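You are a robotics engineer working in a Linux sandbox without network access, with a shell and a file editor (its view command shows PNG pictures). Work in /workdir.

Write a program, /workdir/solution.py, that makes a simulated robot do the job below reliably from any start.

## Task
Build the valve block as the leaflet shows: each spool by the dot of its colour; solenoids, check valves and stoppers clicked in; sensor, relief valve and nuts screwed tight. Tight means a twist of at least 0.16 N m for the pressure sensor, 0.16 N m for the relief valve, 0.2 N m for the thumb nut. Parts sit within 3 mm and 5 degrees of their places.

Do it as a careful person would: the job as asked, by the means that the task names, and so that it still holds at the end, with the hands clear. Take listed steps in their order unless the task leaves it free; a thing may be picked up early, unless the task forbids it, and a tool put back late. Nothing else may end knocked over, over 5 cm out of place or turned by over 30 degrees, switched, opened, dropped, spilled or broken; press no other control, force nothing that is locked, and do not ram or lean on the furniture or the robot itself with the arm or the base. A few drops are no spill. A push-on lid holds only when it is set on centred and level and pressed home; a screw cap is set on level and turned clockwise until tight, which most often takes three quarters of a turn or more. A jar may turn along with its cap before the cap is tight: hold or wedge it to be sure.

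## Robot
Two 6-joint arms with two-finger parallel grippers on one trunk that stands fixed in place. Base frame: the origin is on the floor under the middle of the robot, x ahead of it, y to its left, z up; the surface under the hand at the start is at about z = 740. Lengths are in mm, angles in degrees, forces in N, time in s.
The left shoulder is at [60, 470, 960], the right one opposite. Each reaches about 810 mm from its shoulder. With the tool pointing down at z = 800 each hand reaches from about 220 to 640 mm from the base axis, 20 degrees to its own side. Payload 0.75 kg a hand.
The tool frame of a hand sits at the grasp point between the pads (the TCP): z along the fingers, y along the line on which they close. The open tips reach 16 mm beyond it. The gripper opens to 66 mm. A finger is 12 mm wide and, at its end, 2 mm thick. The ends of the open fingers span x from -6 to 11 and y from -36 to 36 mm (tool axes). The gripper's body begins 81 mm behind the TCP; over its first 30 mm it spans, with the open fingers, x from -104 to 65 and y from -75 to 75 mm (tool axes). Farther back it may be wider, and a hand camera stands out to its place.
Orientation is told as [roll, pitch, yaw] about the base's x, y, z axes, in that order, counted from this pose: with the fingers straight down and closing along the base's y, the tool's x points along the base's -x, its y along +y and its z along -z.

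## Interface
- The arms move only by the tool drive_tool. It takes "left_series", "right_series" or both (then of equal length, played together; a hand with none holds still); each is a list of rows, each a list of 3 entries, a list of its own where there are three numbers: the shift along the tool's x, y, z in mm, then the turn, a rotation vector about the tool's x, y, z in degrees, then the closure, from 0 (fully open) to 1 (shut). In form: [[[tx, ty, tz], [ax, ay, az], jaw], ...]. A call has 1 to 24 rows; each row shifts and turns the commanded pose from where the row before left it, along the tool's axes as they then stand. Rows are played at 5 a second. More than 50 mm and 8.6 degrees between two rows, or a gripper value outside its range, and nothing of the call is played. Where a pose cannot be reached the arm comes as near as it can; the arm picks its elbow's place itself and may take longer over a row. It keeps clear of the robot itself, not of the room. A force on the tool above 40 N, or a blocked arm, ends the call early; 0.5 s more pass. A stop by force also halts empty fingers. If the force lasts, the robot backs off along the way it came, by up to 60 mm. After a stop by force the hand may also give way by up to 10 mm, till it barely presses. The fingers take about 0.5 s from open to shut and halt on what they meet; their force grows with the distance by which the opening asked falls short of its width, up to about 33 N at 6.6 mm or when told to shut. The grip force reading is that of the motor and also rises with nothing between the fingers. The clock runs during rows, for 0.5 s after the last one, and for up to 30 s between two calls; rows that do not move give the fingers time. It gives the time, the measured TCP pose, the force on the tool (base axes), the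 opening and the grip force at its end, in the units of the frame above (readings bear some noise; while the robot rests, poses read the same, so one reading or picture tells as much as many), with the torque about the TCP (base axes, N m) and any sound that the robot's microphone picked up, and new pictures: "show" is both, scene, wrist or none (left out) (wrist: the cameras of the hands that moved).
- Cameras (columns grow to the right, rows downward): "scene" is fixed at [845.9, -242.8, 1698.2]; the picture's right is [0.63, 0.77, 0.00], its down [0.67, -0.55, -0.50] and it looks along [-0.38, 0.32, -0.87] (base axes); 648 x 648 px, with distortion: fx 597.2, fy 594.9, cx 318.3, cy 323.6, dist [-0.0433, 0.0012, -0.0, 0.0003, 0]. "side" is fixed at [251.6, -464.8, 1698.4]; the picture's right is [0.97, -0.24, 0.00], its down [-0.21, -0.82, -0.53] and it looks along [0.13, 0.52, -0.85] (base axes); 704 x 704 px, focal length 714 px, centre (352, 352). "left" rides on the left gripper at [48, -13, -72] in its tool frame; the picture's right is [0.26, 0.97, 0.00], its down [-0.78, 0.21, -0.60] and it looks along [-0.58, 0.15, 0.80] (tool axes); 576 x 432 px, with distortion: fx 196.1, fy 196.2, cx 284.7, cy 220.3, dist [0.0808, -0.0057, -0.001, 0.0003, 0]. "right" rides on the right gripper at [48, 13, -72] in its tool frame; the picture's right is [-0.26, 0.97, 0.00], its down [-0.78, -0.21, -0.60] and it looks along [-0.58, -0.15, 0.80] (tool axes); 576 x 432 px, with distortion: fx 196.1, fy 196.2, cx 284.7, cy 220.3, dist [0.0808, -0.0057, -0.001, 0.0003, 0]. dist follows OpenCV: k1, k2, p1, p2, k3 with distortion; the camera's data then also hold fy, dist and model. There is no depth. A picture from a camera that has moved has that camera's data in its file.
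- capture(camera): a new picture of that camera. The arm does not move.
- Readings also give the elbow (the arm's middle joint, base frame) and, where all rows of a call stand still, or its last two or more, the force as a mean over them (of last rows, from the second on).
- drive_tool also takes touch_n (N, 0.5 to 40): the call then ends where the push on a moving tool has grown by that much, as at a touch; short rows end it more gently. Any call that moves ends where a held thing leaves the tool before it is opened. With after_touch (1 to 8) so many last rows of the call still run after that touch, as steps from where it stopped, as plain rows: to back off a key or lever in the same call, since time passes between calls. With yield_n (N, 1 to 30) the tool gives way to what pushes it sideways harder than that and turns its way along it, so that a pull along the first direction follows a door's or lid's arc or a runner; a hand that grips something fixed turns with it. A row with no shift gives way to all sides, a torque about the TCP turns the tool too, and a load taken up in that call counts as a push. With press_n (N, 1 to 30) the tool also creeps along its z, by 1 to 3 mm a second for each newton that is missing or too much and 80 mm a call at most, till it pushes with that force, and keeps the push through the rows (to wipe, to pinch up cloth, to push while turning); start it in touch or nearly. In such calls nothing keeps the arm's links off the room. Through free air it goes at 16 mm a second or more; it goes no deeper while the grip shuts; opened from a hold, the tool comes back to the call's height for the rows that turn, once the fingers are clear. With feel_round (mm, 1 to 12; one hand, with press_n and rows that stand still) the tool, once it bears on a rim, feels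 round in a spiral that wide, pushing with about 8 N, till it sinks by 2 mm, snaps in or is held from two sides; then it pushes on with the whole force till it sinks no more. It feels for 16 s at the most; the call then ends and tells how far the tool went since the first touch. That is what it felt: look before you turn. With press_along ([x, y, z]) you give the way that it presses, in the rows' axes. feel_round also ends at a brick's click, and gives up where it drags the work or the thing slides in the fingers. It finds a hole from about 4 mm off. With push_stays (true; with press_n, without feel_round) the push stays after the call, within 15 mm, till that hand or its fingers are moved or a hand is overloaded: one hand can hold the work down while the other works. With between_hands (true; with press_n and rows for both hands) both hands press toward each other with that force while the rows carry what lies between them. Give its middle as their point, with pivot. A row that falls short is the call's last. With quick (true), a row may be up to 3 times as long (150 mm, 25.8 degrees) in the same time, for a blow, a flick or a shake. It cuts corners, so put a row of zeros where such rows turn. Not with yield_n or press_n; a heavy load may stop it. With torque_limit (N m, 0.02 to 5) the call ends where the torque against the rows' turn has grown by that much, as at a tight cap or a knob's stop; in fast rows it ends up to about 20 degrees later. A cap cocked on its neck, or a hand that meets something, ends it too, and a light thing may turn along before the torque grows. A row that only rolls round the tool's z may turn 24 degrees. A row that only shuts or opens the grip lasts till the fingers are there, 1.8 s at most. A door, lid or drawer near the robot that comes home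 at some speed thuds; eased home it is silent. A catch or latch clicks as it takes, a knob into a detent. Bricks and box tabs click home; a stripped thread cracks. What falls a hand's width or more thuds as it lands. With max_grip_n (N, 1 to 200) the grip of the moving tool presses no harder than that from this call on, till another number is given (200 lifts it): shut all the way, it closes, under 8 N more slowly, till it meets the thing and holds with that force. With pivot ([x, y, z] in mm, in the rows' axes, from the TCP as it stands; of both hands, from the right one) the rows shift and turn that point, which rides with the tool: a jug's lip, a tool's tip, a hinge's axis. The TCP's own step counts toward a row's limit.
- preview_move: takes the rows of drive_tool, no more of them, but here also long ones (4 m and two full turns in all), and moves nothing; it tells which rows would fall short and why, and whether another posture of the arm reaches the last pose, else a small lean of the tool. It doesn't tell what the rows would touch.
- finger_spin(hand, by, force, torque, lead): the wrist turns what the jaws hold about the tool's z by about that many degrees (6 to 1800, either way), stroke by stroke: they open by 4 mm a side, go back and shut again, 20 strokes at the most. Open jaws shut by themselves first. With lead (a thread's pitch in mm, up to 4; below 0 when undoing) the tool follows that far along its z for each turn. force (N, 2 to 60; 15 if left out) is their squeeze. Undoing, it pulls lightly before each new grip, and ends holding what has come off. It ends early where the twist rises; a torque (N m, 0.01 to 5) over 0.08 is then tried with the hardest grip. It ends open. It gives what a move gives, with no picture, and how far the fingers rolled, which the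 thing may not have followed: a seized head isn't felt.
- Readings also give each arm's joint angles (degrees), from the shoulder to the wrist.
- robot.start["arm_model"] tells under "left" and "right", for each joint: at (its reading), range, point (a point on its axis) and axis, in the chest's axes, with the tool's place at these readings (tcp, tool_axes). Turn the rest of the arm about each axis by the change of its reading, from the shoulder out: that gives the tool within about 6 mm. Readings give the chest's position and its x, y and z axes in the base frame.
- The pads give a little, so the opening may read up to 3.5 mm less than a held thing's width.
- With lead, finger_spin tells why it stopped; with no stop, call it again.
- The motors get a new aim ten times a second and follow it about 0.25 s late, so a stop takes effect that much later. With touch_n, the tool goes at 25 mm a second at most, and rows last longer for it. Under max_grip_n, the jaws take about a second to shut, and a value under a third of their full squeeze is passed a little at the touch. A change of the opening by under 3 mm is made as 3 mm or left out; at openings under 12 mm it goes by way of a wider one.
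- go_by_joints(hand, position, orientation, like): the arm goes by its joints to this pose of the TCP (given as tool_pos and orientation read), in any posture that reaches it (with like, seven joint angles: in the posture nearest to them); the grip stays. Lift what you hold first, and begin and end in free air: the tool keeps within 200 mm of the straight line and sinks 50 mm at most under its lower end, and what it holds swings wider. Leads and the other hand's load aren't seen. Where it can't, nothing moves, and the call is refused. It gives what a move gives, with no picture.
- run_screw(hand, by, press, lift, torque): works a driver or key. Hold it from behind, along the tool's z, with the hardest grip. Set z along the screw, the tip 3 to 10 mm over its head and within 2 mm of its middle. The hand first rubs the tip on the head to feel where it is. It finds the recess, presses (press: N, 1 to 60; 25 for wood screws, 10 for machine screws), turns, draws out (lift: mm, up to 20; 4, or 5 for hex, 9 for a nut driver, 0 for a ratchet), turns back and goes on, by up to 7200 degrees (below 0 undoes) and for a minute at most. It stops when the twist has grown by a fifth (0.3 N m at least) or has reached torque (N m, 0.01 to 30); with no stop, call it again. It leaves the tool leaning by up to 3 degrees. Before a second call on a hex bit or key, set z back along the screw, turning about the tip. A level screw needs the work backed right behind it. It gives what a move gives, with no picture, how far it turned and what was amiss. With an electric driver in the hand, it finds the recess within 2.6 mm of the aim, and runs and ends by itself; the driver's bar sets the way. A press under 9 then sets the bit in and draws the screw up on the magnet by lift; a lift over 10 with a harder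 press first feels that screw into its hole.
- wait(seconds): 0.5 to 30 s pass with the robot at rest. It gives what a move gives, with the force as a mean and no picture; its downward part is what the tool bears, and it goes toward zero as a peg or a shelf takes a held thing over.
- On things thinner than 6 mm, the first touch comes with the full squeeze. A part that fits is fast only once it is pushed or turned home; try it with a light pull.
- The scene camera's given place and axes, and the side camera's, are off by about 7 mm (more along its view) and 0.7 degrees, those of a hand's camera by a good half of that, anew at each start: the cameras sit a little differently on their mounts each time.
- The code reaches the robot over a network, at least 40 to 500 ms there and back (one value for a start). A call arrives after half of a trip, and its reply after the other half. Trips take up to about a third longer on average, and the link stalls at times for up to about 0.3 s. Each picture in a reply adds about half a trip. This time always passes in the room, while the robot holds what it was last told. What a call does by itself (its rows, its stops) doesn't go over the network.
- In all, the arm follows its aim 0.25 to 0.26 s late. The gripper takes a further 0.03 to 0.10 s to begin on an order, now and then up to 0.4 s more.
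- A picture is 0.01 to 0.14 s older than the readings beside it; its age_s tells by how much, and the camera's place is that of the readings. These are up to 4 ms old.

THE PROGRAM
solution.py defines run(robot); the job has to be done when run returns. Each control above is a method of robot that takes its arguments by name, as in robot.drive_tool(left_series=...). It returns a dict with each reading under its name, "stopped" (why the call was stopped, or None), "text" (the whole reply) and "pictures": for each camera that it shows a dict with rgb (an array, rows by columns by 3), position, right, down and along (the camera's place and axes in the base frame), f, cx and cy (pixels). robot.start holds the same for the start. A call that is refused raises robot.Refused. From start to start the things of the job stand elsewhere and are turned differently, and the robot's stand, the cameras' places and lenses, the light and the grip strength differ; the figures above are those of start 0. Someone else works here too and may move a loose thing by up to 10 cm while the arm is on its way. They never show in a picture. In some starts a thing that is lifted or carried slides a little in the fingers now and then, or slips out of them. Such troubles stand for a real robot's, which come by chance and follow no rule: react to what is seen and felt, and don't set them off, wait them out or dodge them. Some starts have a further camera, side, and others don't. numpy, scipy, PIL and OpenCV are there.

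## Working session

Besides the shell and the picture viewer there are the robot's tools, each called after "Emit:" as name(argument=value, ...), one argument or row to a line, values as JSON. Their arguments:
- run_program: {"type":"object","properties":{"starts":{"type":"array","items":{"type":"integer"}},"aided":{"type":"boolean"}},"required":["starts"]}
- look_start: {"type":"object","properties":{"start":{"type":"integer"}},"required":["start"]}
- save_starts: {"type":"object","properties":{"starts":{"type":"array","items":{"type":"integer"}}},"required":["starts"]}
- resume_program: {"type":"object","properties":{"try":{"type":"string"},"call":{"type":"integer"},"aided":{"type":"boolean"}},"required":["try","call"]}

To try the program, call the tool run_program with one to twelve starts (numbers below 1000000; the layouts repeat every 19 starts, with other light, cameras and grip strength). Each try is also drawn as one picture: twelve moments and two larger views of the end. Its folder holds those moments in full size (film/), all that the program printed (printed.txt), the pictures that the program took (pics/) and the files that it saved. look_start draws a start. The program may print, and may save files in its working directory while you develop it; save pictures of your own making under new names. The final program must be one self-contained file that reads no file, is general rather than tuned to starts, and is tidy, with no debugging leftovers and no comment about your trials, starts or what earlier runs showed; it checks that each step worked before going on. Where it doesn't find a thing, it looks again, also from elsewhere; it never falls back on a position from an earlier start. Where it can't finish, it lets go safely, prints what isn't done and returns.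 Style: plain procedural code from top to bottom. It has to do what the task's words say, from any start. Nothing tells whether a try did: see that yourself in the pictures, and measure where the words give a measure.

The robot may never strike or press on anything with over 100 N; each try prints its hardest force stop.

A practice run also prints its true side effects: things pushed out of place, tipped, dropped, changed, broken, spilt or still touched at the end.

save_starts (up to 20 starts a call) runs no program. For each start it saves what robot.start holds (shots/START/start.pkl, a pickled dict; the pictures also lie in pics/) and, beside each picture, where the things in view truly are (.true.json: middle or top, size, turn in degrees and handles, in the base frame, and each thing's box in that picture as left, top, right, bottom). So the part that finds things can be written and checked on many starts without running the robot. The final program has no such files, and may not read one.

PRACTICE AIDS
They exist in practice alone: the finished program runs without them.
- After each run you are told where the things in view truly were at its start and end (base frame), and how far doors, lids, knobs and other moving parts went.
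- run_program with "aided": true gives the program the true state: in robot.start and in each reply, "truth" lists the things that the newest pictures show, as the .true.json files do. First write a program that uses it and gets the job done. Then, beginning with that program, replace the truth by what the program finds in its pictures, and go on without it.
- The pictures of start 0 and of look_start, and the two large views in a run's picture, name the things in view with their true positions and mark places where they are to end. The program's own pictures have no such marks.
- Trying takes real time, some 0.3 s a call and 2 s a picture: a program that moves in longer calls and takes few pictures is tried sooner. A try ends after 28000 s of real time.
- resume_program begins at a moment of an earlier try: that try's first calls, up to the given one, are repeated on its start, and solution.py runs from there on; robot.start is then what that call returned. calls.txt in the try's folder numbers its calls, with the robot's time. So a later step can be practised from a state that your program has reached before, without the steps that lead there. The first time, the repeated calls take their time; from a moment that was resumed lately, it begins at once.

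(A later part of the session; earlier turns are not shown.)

```bash
cd /workdir && ls && wc -l src/* dev/*.py && cat src/00_head.py src/10_geometry.py
```

```text
V.pkl
V2.pkl
V3.pkl
build.py
ck
colours.pkl
dev
lagrows.pkl
log.txt
ls_truth.py
mk.py
mont.py
o1.txt
o2.txt
parts0.pkl
pics
runs
shots
solution.py
src
start0
t1.py
t10.py
t11.py
t12.py
t13.py
t14.py
t15.py
t16.py
t17.py
t18.py
t19.py
t2.py
t20.py
t21.py
t22.py
t23.py
t24.py
t25.py
t26.py
t27.py
t28.py
t3.py
t4.py
t5.py
t6.py
t7.py
t8.py
t9.py
v
   103 src/00_head.py
   151 src/10_geometry.py
   132 src/15_world.py
   191 src/20_motion.py
   250 src/30_fixtures.py
   117 src/35_bench.py
   400 src/40_parts.py
   217 src/50_plan.py
    53 src/55_looking.py
   180 src/60_handling.py
   118 dev/_tmp.py
    22 dev/cam.py
    43 dev/devbase.py
   105 dev/e2.py
   104 dev/e3.py
    16 dev/e4.py
    22 dev/e5.py
     6 dev/e6.py
    42 dev/kin.py
    50 dev/off.py
    27 dev/rec.py
  1794 dev/sol.py
    66 dev/trace.py
   118 dev/x.py
  4327 total
"""Builds the valve block."""
import cv2
import numpy as np
from scipy import ndimage
from scipy.spatial.transform import Rotation

cv2.setNumThreads(1)

# ---------------------------------------------------------------- the robot

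UP = np.array([0.0, 0.0, 1.0])
SIDE = {"left": 1, "right": -1}
UPPER_ARM = np.array([59.55, 0.0, 300.0])
FOREARM = 300.0
HAND_LENGTH = 200.0
FLANGE = np.array([[0.0, 0, 1], [0, 1, 0], [-1, 0, 0]])
TOOL_DOWN = np.diag([-1.0, 1, -1])
JOINT_LOW = np.array([-100.0, -70, 16, -125, 8, -168])
JOINT_HIGH = np.array([100.0, 69.3, 165, 125, 122, 168])
# Reading minus order of each joint while it is led upward (first row) or downward; refined as the arm moves.
LAG = np.array([[-0.35, 0.3, 0.2, -0.25, -0.1, -0.4], [0.35, 1.7, 1.1, 0.25, 0.3, 0.4]])
COMPLIANCE = np.array([0.29, 0.27, 0.29, 0.57, 0.57, 2.5])  # degrees per N m
GRIP_POINT = np.array([3.0, 0.0, 9.0])
FULL_OPENING = 66.0
MOUNT_PLACE = {"left": np.array([48.4, -12.9, -71.8]), "right": np.array([48.4, 12.9, -72.2])}
MOUNT_AXES = {hand: np.array([[0.2562 * s, -0.7759, -0.5766], [0.9666, 0.2053 * s, 0.1532 * s], [0.0, -0.5965, 0.8026]])
              for hand, s in SIDE.items()}
# A finger's cross sections along the tool's z: z, least x, greatest x, thickness.
FINGER = np.array([[-75, -30, 28, 28], [-50, -28, 28, 26], [-25, -17.5, 20.5, 20], [0, -7, 13, 9], [16, -1, 8.5, 2]], float)
# Boxes of the gripper's body in the tool frame; the second is the camera of the right hand.
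BODY = (((-24, -75, -111), (24, 75, -81)), ((36, -4, -111), (65, 30, -81)), ((-104, -20, -142), (-30, 20, -95)),
        ((-36, -36, -235), (36, 36, -111)))

# ---------------------------------------------------------------- the fixtures

TABLE_Z = 740.0
BORE_X, DOT_X, PORT_X = 22.0, 2.0, -28.0
BORE_Y = (66.0, 22.0, -22.0, -66.0)
STUD_Y = (96.0, -96.0)
# Round marks on the top face of each fixture: x, y and radius, from the middle of that face.
FIXTURES = {
    "block": {"top": 57.0, "half": (48.0, 110.0), "marks": np.array(
        [(DOT_X, y, 4.9) for y in BORE_Y] + [(BORE_X, y, 11.95) for y in BORE_Y]
        + [(PORT_X, y, r) for y, r in ((90, 9.6), (54, 6.1), (18, 8.75), (-18, 8.75), (-54, 6.1), (-90, 7.45))])},
    "long tray": {"top": 17.0, "half": (58.0, 120.0), "marks": np.array(
        [(-32, y, r) for y, r in ((100, 9.5), (50, 6.1), (0, 6.4), (-50, 8.4), (-100, 8.3))] + [(30, 90, 9.4)], float)},
    "short tray": {"top": 17.0, "half": (58.0, 110.0), "marks": np.array(
        [(-30, y, 8.35) for y in (87, 29, -29, -87)] + [(30, y, 11.6) for y in (87, 29, -29, -87)], float)},
}
PLATE_HALF, PLATE_TOP = (65.0, 150.0), 12.0
STUD_SHOULDER, STUD_HEIGHT = 39.5, 62.0
LEAFLET_HALF, LEAFLET_LEAN, LEAFLET_HEIGHT, LEAFLET_DEPTH = 211.0, 152.0, 264.0, 190.0

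# ---------------------------------------------------------------- the parts

# Colours after white balance: middle and spread of log(R/G) and of log(B/G), range of the log brightness.
MAT_RGB = np.array([88.0, 112.0, 104.0])
COLOURS = {
    "mat": (-0.22, 0.045, -0.07, 0.035, 3.9, 5.2), "tray": (0.02, 0.04, -0.07, 0.045, 3.9, 5.6),
    "steel": (-0.04, 0.07, -0.01, 0.04, 4.1, 5.7), "black": (-0.01, 0.06, 0.0, 0.045, 2.5, 4.4),
    "blue": (-0.42, 0.14, 0.6, 0.16, 4.2, 5.6), "red": (0.9, 0.25, 0.04, 0.08, 4.6, 5.5),
    "plum": (0.8, 0.25, 0.04, 0.08, 4.25, 5.2), "orange": (0.55, 0.09, -0.6, 0.17, 4.7, 5.6),
    "brass": (0.11, 0.11, -0.6, 0.25, 4.25, 5.6), "yellow": (0.14, 0.07, -1.0, 0.3, 4.5, 5.6),
    "hole": (0.6, 0.5, -0.3, 0.35, 2.5, 4.1),
}
CLASSES = tuple(COLOURS)
# Each part is a stack of cylinders from its lower end up: (height of the cylinder's top, radius, colour).
# The holes are the radii of the openings in its lower and upper end.
SPOOL = ((9, 8, "steel"), (16, 4.5, "steel"), (26, 8, "steel"), (34, 4.5, "steel"))
SHAPES = {
    "red spool": {"stack": SPOOL + ((48, 6.5, "red"),), "holes": (0, 0)},
    "blue spool": {"stack": SPOOL + ((48, 6.5, "blue"),), "holes": (0, 0)},
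    "solenoid": {"stack": ((7, 11.5, "brass"), (12, 14, "brass"), (49, 14, "black"), (64, 8, "orange")), "holes": (7, 0)},
    "strap": {"stack": ((216, 15, "blue"),), "holes": (0, 0)},
    "nut": {"stack": ((9, 8.5, "brass"), (12, 11, "brass"), (26, 13, "brass")), "holes": (4.5, 4.5)},
    "strainer": {"stack": ((2.5, 8, "brass"), (21, 7.5, "steel"), (25, 9, "yellow"), (47, 4.5, "yellow")), "holes": (0, 0)},
    "sensor": {"stack": ((8, 8, "steel"), (17, 12.5, "steel"), (26, 11.5, "steel"), (47, 12, "black"), (54, 6.5, "black")),
               "holes": (5, 0)},
    "relief valve": {"stack": ((20, 6, "steel"), (29, 10, "brass"), (41, 7, "brass"), (58, 13.5, "blue")), "holes": (0, 0)},
    "check valve": {"stack": ((18, 5.7, "steel"), (30, 8.5, "brass")), "holes": (0, 0)},
    "stopper": {"stack": ((8, 8.3, "plum"), (10, 10.5, "plum"), (21.5, 7.2, "plum")), "holes": (0, 5.3)},
}
STRAP_THICKNESS = 8.0
STRAP_HOLES = [(y, 8.8) for y in BORE_Y] + [(y, 4.7) for y in STUD_Y]
COUNTS = {"red spool": 2, "blue spool": 2, "solenoid": 4, "strap": 1, "nut": 2, "strainer": 1, "sensor": 1,
          "relief valve": 1, "check valve": 2, "stopper": 2}
# Where a part is gripped: its depth along the tool's z, then the heights over its lower end, the usual one first.
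GRIPS = {"red spool": (9.5, 41.5, 21, 6), "blue spool": (9.5, 41.5, 21, 6), "solenoid": (5, 38, 20, 58), "strap": (9, 108, 84, 132, 46, 170),
         "nut": (7, 20, 15), "strainer": (9, 40, 14), "sensor": (6, 39, 18), "relief valve": (6, 50, 25, 10),
         "check valve": (9.5, 26, 20, 8), "stopper": (9.5, 18, 10, 5)}
# How a part goes in, by the height of its lower end over the block's top:
# where it meets its hole, where it is let go, and where it ends.
FITS = {"red spool": (0, -28, -37), "blue spool": (0, -28, -37), "solenoid": (0, -9, -9), "strap": (62, 41, 40),
        "nut": (62, 58, 48), "strainer": (0, -24, -36.5), "sensor": (10, -3, -8), "relief valve": (0, -15.5, -20),
        "check valve": (0, -18, -18), "stopper": (0, -10, -10)}
CLICKING = ("solenoid", "check valve", "stopper")
SCREWING = ("nut", "sensor", "relief valve")
TIGHTENING_TORQUE = 0.27

ARM = {}
STATE = {}


# ---------------------------------------------------------------- geometry

def unit(v):
    v = np.asarray(v, float)
    return v / np.maximum(np.linalg.norm(v, axis=-1, keepdims=True), 1e-12)


def about(axis, degrees):
    """Rotation matrices about the coordinate axis 0, 1 or 2."""
    a = np.radians(np.asarray(degrees, float))
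    i, j = (axis + 1) % 3, (axis + 2) % 3
    m = np.zeros(a.shape + (3, 3))
    m[..., axis, axis] = 1
    m[..., i, i] = m[..., j, j] = np.cos(a)
    m[..., j, i] = np.sin(a)
    m[..., i, j] = -np.sin(a)
    return m


def turn(vector):
    """Rotation matrices of rotation vectors in degrees."""
    return Rotation.from_rotvec(np.array(vector, float), degrees=True).as_matrix()


def turn_vector(matrix):
    return Rotation.from_matrix(matrix).as_rotvec(degrees=True)


def back(matrix):
    return np.swapaxes(matrix, -1, -2)


def apply(matrix, vector):
    return (matrix @ np.asarray(vector, float)[..., None])[..., 0]


def cross(a, b):
    return a[..., [1, 2, 0]] * b[..., [2, 0, 1]] - a[..., [2, 0, 1]] * b[..., [1, 2, 0]]


def square_to(axis):
    """Two unit vectors square to an axis and to each other."""
    u = unit(cross(axis, UP if abs(axis[2]) < 0.9 else np.array([1.0, 0, 0])))
    return u, cross(axis, u)


def angle_between(a, b):
    return np.degrees(np.arccos(np.clip(np.sum(unit(a) * unit(b), -1), -1, 1)))


def tool_axes(yaw, pitch=0.0):
    return about(2, yaw) @ about(1, pitch) @ TOOL_DOWN


# ---------------------------------------------------------------- arm kinematics

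def arm_points(hand, q):
    """Elbow, wrist, TCP and tool axes at the joint angles q (any number of postures)."""
    q = np.asarray(q, float)
    s = -SIDE[hand]
    m = about(2, s * q[..., 0]) @ about(1, q[..., 1])
    elbow = STATE["shoulder"][hand] + m @ UPPER_ARM
    m = m @ about(1, q[..., 2] - 90)
    wrist = elbow + m[..., 0] * FOREARM
    m = m @ about(0, s * q[..., 3]) @ about(1, q[..., 4]) @ about(0, s * q[..., 5])
    return elbow, wrist, wrist + m[..., 0] * HAND_LENGTH, m @ FLANGE


def tool_pose(hand, q):
    return arm_points(hand, q)[2:]


def posture(hand, p, axes):
    """Joint angles that give a tool pose, NaN where it lies out of reach."""
    s = -SIDE[hand]
    w = p - HAND_LENGTH * axes[..., 2] - STATE["shoulder"][hand]
    swing = np.degrees(np.arctan2(w[..., 1], w[..., 0]))
    out, up = np.hypot(w[..., 0], w[..., 1]), w[..., 2]
    far, upper = np.hypot(out, up), np.linalg.norm(UPPER_ARM)
    cosine = (upper ** 2 + far ** 2 - FOREARM ** 2) / (2 * upper * far)
    lean = np.arctan2(out, up) - np.arccos(np.where(np.abs(cosine) <= 1, cosine, np.nan))
    droop = np.degrees(np.arctan2(upper * np.cos(lean) - up, out - upper * np.sin(lean)))
    shoulder = np.degrees(lean - np.arctan2(UPPER_ARM[0], UPPER_ARM[2]))
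    m = back(about(2, swing) @ about(1, droop)) @ axes @ FLANGE.T
    return np.stack([s * swing, shoulder, droop - shoulder + 90,
                     s * np.degrees(np.arctan2(m[..., 1, 0], -m[..., 2, 0])),
                     np.degrees(np.arccos(np.clip(m[..., 0, 0], -1, 1))),
                     s * np.degrees(np.arctan2(m[..., 0, 1], m[..., 0, 2]))], -1)


def slack(hand, q):
    """Degrees left to the nearest limit of the usable joint range; negative outside of it."""
    read = q - ARM[hand]["error"][:6]
    room = np.minimum(np.minimum(read, q) - JOINT_LOW, JOINT_HIGH - read).min(-1)
    return np.where(np.isnan(room), -999.0, room)


def camera_pose(hand, read, error):
    """Where a hand's camera truly is, given joint readings and the arm's error terms."""
    p, axes = tool_pose(hand, read + error[..., :6])
    return (p + apply(axes, MOUNT_PLACE[hand] + error[..., 6:9]),
            axes @ turn(error[..., 9:12]) @ MOUNT_AXES[hand])


# ---------------------------------------------------------------- cameras

def pixels(view, c):
    """Pixel of points given in the camera's own axes."""
    depth = np.maximum(np.maximum(c[..., 2], 1e-3), 0.33 * (np.abs(c[..., 0]) + np.abs(c[..., 1])))
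    x, y = c[..., 0] / depth, c[..., 1] / depth
    r = x * x + y * y
    k1, k2, p1, p2 = view["dist"][:4].tolist()
    gain = 1 + (k1 + k2 * r) * r + 2 * (p1 * y + p2 * x)
    return np.stack([x * gain + p2 * r, y * gain + p1 * r], -1) * view["f"] + view["centre"]


def project(view, points):
    return pixels(view, (points - view["p"]) @ view["axes"])


def rays(view, uv):
    """Unit directions in the base frame of the lines of sight through pixels."""
    wanted = (np.asarray(uv, float) - view["centre"]) / view["f"]
    c = np.concatenate([wanted, np.ones(wanted.shape[:-1] + (1,))], -1)
    for _ in range(7):
        miss = (pixels(view, c) - view["centre"]) / view["f"] - wanted
        c[..., :2] -= miss / (1 + 2 * view["dist"][0] * (c[..., :2] ** 2).sum(-1, keepdims=True))
    return unit(c) @ view["axes"].T


def on_level(view, uv, z):
    """Where the lines of sight through pixels meet the height z."""
    d = rays(view, uv)
    return view["p"] + d * ((z - view["p"][2]) / np.minimum(d[..., 2], -1e-3))[..., None]


def sample(image, uv, border=0):
    """Interpolated values of an image at any array of pixels."""
    count = uv.size // 2
    grid = np.zeros((count // 1024 + 1, 1024, 2), np.float32)
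    grid.reshape(-1, 2)[:count] = uv.reshape(-1, 2)
    values = cv2.remap(image, grid, None, cv2.INTER_LINEAR, borderValue=(border,) * 4)
    return values.reshape((-1,) + image.shape[2:])[:count].reshape(uv.shape[:-1] + image.shape[2:])


def in_picture(view, uv, margin=0):
    height, width = view["rgb"].shape[:2]
    return ((uv[..., 0] >= margin) & (uv[..., 0] <= width - 1 - margin)
            & (uv[..., 1] >= margin) & (uv[..., 1] <= height - 1 - margin))
```

```bash
cd /workdir && cat src/15_world.py src/20_motion.py
```

```text
# ---------------------------------------------------------------- what is in the way

CELL = 2.0
CORNER = np.array([60.0, -1000.0])
CELLS = (460, 1000)
MARGINS = (0.0, 1.5, 3.0, 5.0, 8.0, 12.0, 18.0)


def on_fixture(name, points):
    """Base-frame places of points given from the middle of a fixture's top face."""
    pose = STATE["fixture"][name]
    return pose[:3] + np.asarray(points, float) @ about(2, pose[3]).T


def ring(count):
    a = np.arange(count) * 2 * np.pi / count
    return np.stack([np.cos(a), np.sin(a), 0 * a], 1)


def fixed_boxes():
    """The fixtures as boxes on the table: pose of the top face's middle, half sizes, colour."""
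    block = STATE["fixture"]["block"]
    boxes = [(np.array([block[0], block[1], TABLE_Z + PLATE_TOP, block[3]]), PLATE_HALF, "black")]
    boxes += [(pose, FIXTURES[name]["half"], "steel" if name == "block" else "tray") for name, pose in STATE["fixture"].items()]
    for y in STUD_Y:
        for height, radius in ((STUD_SHOULDER, 6.5), (STUD_HEIGHT, 3.7)):
            boxes.append((np.append(on_fixture("block", [BORE_X, y, height]), block[3]), (radius, radius), "steel"))
    if "rest" in STATE:
        rest = STATE["rest"]
        boxes.append((rest + [0, 0, -9, 0], (21.0, 66.0), "tray"))
        for y in (43, -43):
            boxes.append((rest + np.append(about(2, rest[3]) @ [0, y, 0], 0), (21.0, 5.0), "tray"))
    return boxes


def patch(centre, reach):
    """The cells of the height map round a place, as slices, with their middles."""
    low = np.clip(((centre[:2] - reach - CORNER) / CELL).astype(int), 0, CELLS)
    high = np.clip(((centre[:2] + reach - CORNER) / CELL).astype(int) + 2, 0, CELLS)
    cells = np.stack(np.meshgrid(np.arange(low[0], high[0]), np.arange(low[1], high[1]), indexing="ij"), -1)
    return (slice(low[0], high[0]), slice(low[1], high[1])), CORNER + cells * CELL


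def height_map():
    heights = np.full(CELLS, TABLE_Z, np.float32)
    for pose, half, _ in fixed_boxes():
        cells, xy = patch(pose, np.hypot(*half))
        inside = (np.abs((xy - pose[:2]) @ about(2, pose[3])[:2, :2]) <= half).all(-1)
        heights[cells] = np.maximum(heights[cells], np.where(inside, pose[2], 0))
    leaflet = STATE.get("leaflet")
    if leaflet is None:
        behind = CORNER[0] + np.arange(CELLS[0]) * CELL - STATE["fixture"]["block"][0] - 140
        return np.maximum(heights, TABLE_Z + np.clip(behind * LEAFLET_HEIGHT / LEAFLET_LEAN, 0, LEAFLET_HEIGHT)[:, None])
    cells, xy = patch(leaflet, 320)
    local = (xy - leaflet[:2]) @ about(2, leaflet[2])[:2, :2]
    inside = (np.abs(local[..., 1]) < LEAFLET_HALF + 6) & (local[..., 0] < LEAFLET_DEPTH + 6)
    slope = np.clip((local[..., 0] + 6) * LEAFLET_HEIGHT / LEAFLET_LEAN, 0, LEAFLET_HEIGHT)
    heights[cells] = np.maximum(heights[cells], TABLE_Z + slope * inside)
    return heights


def obstacles(without=None):
    """The grown height maps of the fixtures and of all parts but one."""
    heights = STATE["heights"].copy()
    for part in STATE["loose"] + STATE["fitted"]:
        if part is not without:
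            cells, xy = patch(part["p"], half_length(part["kind"]) + 12)
            above = np.concatenate([xy, np.full(xy.shape[:2] + (1,), 1000.0)], -1)
            heights[cells] = np.maximum(heights[cells], 1000 - cast(part, above, -UP + 0 * above)[0])
    return grown(heights)


def height_at(heights, points):
    """The values of a map at the cells under some points."""
    row, column = (((points[..., k] - CORNER[k]) / CELL + 0.5).astype(np.int32) for k in (0, 1))
    return heights.reshape((-1,) + heights.shape[2:]).take(row * CELLS[1] + column, 0, mode="clip")


def in_sight(heights, points, eye):
    """Tells for each point whether the line to an eye passes over everything in a height map."""
    way = unit(eye - points)
    line = points[..., None, :] + way[..., None, :] * np.geomspace(8, 400, 24)[:, None]
    return ((line[..., 2] > height_at(heights, line)) | (line[..., 2] > eye[..., 2:])).all(-1)


def grown(heights):
    """The height map grown by each of the margins."""
    maps = []
    for margin in MARGINS:
        cells = int(round(margin / CELL + 0.1))
        disc = cv2.getStructuringElement(cv2.MORPH_ELLIPSE, (2 * cells + 1,) * 2)
        maps.append(cv2.dilate(heights.astype(np.float32), disc) + np.float32(0.5 * margin))
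    return np.stack(maps, -1)


def clearance(maps, points):
    """The margin that each set of points keeps from everything in the maps; negative in a collision."""
    clear = (points[..., 2, None] > height_at(maps, points)).all(-2).sum(-1)
    return np.array((-1.0,) + MARGINS)[clear]


def finger_points(opening):
    """Points on both fingers in the tool frame."""
    points = []
    for z in (16, 12, 8, 4, 0, -6, -12, -18, -25, -33, -42, -52, -63, -75):
        low, high, thick = (np.interp(z, FINGER[:, 0], FINGER[:, k]) for k in (1, 2, 3))
        middle = (low + high) / 2
        outer = [(middle + (x - middle) * 0.8, thick) for x in (low, middle, high)]
        points += [(x, opening / 2 + y, z) for x, y in [(low, 0), (high, 0)] + outer]
    return np.array([np.array(points) * [1, side, 1] for side in (1, -1)])


def body_points(hand):
    if "body" not in ARM[hand]:
        points = []
        for low, high in BODY:
            axes = [np.linspace(a, b, int((b - a) / 19) + 2) for a, b in zip(low, high)]
            grid = np.stack(np.meshgrid(*axes), -1).reshape(-1, 3)
            points.append(grid[((grid == low) | (grid == high)).any(1)])
        ARM[hand]["body"] = np.concatenate(points) * [1, -SIDE[hand], 1]
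    return ARM[hand]["body"]


def arm_clearance(hand, maps, q, extra):
    """Clearance of the gripper's body, the forearm and further points in the tool frame, at many postures."""
    elbow, wrist, p, axes = (a.astype(np.float32) for a in arm_points(hand, q))
    tool = np.concatenate([body_points(hand), extra.reshape(-1, 3)]).astype(np.float32)
    forearm = wrist[:, None] + (elbow - wrist)[:, None] * np.linspace(0, 1, 9, dtype=np.float32)[:, None]
    forearm = (forearm[:, :, None] + (ring(4) * 30 - UP * 35).astype(np.float32)).reshape(len(q), -1, 3)
    return clearance(maps, np.concatenate([p[:, None] + tool @ back(axes), forearm], 1))


# ---------------------------------------------------------------- moving

class Trouble(Exception):
    """A step did not go as planned."""


def take_readings(reply):
    for hand, arm in ARM.items():
        if hand + "_joint angles" not in reply:
            continue
        read = np.delete(np.array(reply[hand + "_joint angles"], float), 2)
        roll, pitch, yaw = reply[hand + "_orientation"]
        axes = about(2, yaw) @ about(1, pitch) @ about(0, roll) @ TOOL_DOWN
        solved = posture(hand, np.array(reply[hand + "_tool_pos"], float), axes)
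        arm["read"] = (read + solved) / 2 if np.abs(solved - read).max() < 0.4 else read
        arm["width"] = float(reply[hand + "_width"])
        arm["force"] = np.array(reply[hand + "_wrist_force"], float)
        arm["torque"] = np.array(reply[hand + "_wrist_torque"], float)
    STATE["time"] = reply.get("time", STATE.get("time", 0.0))
    if any(word in str(reply.get("heard")) for word in ("snap", "click")):
        STATE["click"] = STATE["time"]
    return reply


def call(control, **arguments):
    return take_readings(getattr(STATE["robot"], control)(**arguments))


def joints_now(hand):
    return ARM[hand]["read"] + ARM[hand]["error"][:6]


def pose_now(hand):
    return tool_pose(hand, joints_now(hand))


def closure(opening):
    return float(np.clip(1 - opening / FULL_OPENING, 0, 1))


def still_rows(hand, count):
    return [[[0.0, 0.0, 0.0], [0.0, 0.0, 0.0], ARM[hand]["jaw"]]] * count


def rows_through(hand, orders):
    """Rows that lead the commanded pose through joint orders. They are rounded as the robot rounds them."""
    rows, last = [], ARM[hand]["order"]
    p, axes = tool_pose(hand, last)
    for order in orders:
        share = np.linspace(0, 1, 25)
        places, frames_on_way = tool_pose(hand, last + share[:, None] * (order - last))
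        steps = np.maximum(np.linalg.norm(np.diff(places, axis=0), axis=1) / 46,
                           np.linalg.norm(turn_vector(back(frames_on_way[:-1]) @ frames_on_way[1:]), axis=1) / 7.9)
        gone = np.append(0, np.cumsum(steps + 1e-9))
        share = np.interp(np.linspace(0, gone[-1], int(gone[-1]) + 2)[1:], gone, share)
        for place, frame in zip(*tool_pose(hand, last + share[:, None] * (order - last))):
            shift, twist = (axes.T @ (place - p)).round(1), turn_vector(axes.T @ frame).round(2)
            rows.append([shift.tolist(), twist.tolist(), ARM[hand]["jaw"]])
            p, axes = p + axes @ shift, axes @ turn(twist)
        last = order
    exact = posture(hand, p, axes)
    ARM[hand]["order"] = exact if np.abs(exact - last).max() < 0.5 else last.copy()
    return rows


def play(hand, orders, rest=0, show="none", **options):
    """Drives through joint orders, then rests for some rows. Ends at the first stop."""
    rows = rows_through(hand, orders) + still_rows(hand, rest)
    for first in range(0, len(rows), 24):
        last = first + 24 >= len(rows)
        reply = call("drive_tool", **{hand + "_series": rows[first:first + 24]}, show=show if last else "none", **options)
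        if reply["stopped"]:
            ARM[hand].update(order=ARM[hand]["read"].copy(), aim=joints_now(hand), way=np.zeros(6))
            break
    return reply


def set_order(hand, order):
    """Gives the arm a joint order outright, so that the commanded pose is known again."""
    p, axes = tool_pose(hand, order)
    p, angles = p.round(1), Rotation.from_matrix(axes @ TOOL_DOWN).as_euler("xyz", degrees=True).round(1)
    ARM[hand]["order"] = posture(hand, p, Rotation.from_euler("xyz", angles, degrees=True).as_matrix() @ TOOL_DOWN)
    reply = call("go_by_joints", hand=hand, position=p.tolist(), orientation=angles.tolist(), like=np.insert(order, 2, 0).tolist())
    ARM[hand].update(aim=joints_now(hand), way=np.zeros(6))
    return reply


def set_opening(hand, opening, rows=2, **options):
    ARM[hand]["jaw"] = closure(opening)
    return play(hand, [], rows, **options)


def give(hand, q, push):
    """How far the joints give way under a downward push of the fingertips with so many newtons."""
    p, axes = tool_pose(hand, q + np.vstack([np.zeros(6), np.eye(6) * 0.01]))
    height = (p + axes @ GRIP_POINT)[:, 2]
    return COMPLIANCE * push * (height[1:] - height[0]) / np.radians(0.01) / 1000


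def steer(hand, path, rest=0, push=0.0, **options):
    """Follows postures. Each joint's order runs ahead by the lag that it has in its direction and by what it gives under a push."""
    arm, orders = ARM[hand], []
    arm["way"] = arm["way"] * (np.abs(np.array(path) - arm["aim"]).max(0) > 0.06)
    for q in path:
        moves = ((q - arm["aim"]) * arm["way"] > 0) | (np.abs(q - arm["aim"]) > 0.06)
        arm["way"] = np.where(moves, np.sign(q - arm["aim"]), arm["way"])
        arm["aim"] = np.where(moves, q, arm["aim"])
        orders.append(arm["aim"] - arm["error"][:6] - arm["lag"].mean(0) + arm["way"] * (arm["lag"][1] - arm["lag"][0]) / 2)
    if np.any(push):
        orders = [order - give(hand, q, force) for order, q, force in zip(orders, path, np.broadcast_to(push, len(path)))]
    return play(hand, orders, rest, **options)


def learn_lag(hand, gain):
    """Takes over the lag that the joints show after a move through free air."""
    arm = ARM[hand]
    change = gain * np.clip(joints_now(hand) - arm["aim"], -1.0, 1.0)
    arm["lag"] += change * np.array([np.where(arm["way"] > 0, 1, 0.2), np.where(arm["way"] < 0, 1, 0.2)])
    arm["lag"] += np.maximum(0.1 - arm["lag"][1] + arm["lag"][0], 0) * [[-0.5], [0.5]]


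def relax(hand, **options):
    """Takes the strain off the arm where it stands."""
    ARM[hand].update(aim=joints_now(hand), way=np.zeros(6))
    return steer(hand, [joints_now(hand)], **options)


def postures(hand, p, axes):
    path = posture(hand, p, axes)
    if np.isnan(path).any():
        raise Trouble("the way leads out of reach")
    return path


def glide(hand, p, axes, step, **options):
    """Goes straight to a tool pose, by so many mm or degrees a row."""
    start = tool_pose(hand, ARM[hand]["aim"])
    twist = turn_vector(axes @ start[1].T)
    count = int(max(np.linalg.norm(p - start[0]), np.linalg.norm(twist)) / step - 0.1) + 1
    share = np.arange(1, count + 1)[:, None] / count
    return steer(hand, postures(hand, start[0] + share * (p - start[0]), turn(share * twist) @ start[1]), **options)


def home_in(hand, p, axes, point, tolerance):
    """Comes down to a tool pose, again and again, till the joints' lag is known so well that a point of the tool hits its place."""
    heights = np.array([21.5, 13.5, 7.5, 3.5, 1.5, 0.5, 0.0])
    path = postures(hand, p + UP * heights[:, None], axes)
    way = np.where(path[-1] - path[-3] < -1e-3, -1.0, 1.0)
    path -= way * np.maximum([0.7, 0.7, 0.7, 1.2, 1.2, 1.2] - (path[-1] - path[0]) * way, 0) * heights[:, None] / heights[0]
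    for attempt in range(6):
        raised = (path[0] - path[-1]) * (0.25 if attempt == 0 else 0)
        if attempt:
            steer(hand, path[[3, 2, 1, 0]])
            learn_lag(hand, 0.8 / attempt)
        else:
            steer(hand, [path[0] + 2 * raised])
        steer(hand, path[1:] + raised)
        now = pose_now(hand)
        miss = now[0] + now[1] @ point - p - axes @ point
        if attempt and np.linalg.norm(miss * [1, 1, 0.4]) < tolerance * (0.85 + 0.15 * attempt):
            break
        learn_lag(hand, (1.0, 0.7, 0.5, 0.5, 0.5, 0)[attempt])


def held_points(hand):
    held = ARM[hand]["held"]
    return np.zeros((0, 3)) if held is None else hull_points(held)[::4]


def travel(hand, goal, maps, rest=0, show="none"):
    """Goes to a posture through free air, over everything in the maps."""
    start = joints_now(hand)
    extra = np.vstack([finger_points(ARM[hand]["width"])[:, ::3].reshape(-1, 3), held_points(hand)])
    best = (-np.inf, None)
    for lift in (0, 5, 10, 16, 24, 34):
        raised = [np.maximum(q - [0, lift, 0, 0, 0, 0], np.minimum(q, JOINT_LOW + 3)) for q in (start, goal)]
        corners = [start] + raised * (lift > 0) + [goal]
        path = np.vstack([np.linspace(a, b, int(np.abs(b - a).max() / 2.5) + 3)[1:] for a, b in zip(corners, corners[1:])])
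        places = tool_pose(hand, path)[0]
        from_ends = np.minimum(*(np.linalg.norm(places - tool_pose(hand, q)[0], axis=1) for q in (start, goal)))
        room = (arm_clearance(hand, maps, path, extra) - np.minimum(0.4 * from_ends, MARGINS[-1])).min()
        if room > best[0]:
            best = (room, corners[1:])
        if room >= 0:
            break
    reply = steer(hand, best[1], rest, show=show)
    if reply["stopped"]:
        raise Trouble("the arm was stopped on its way: " + str(reply["stopped"]))
    return reply
```

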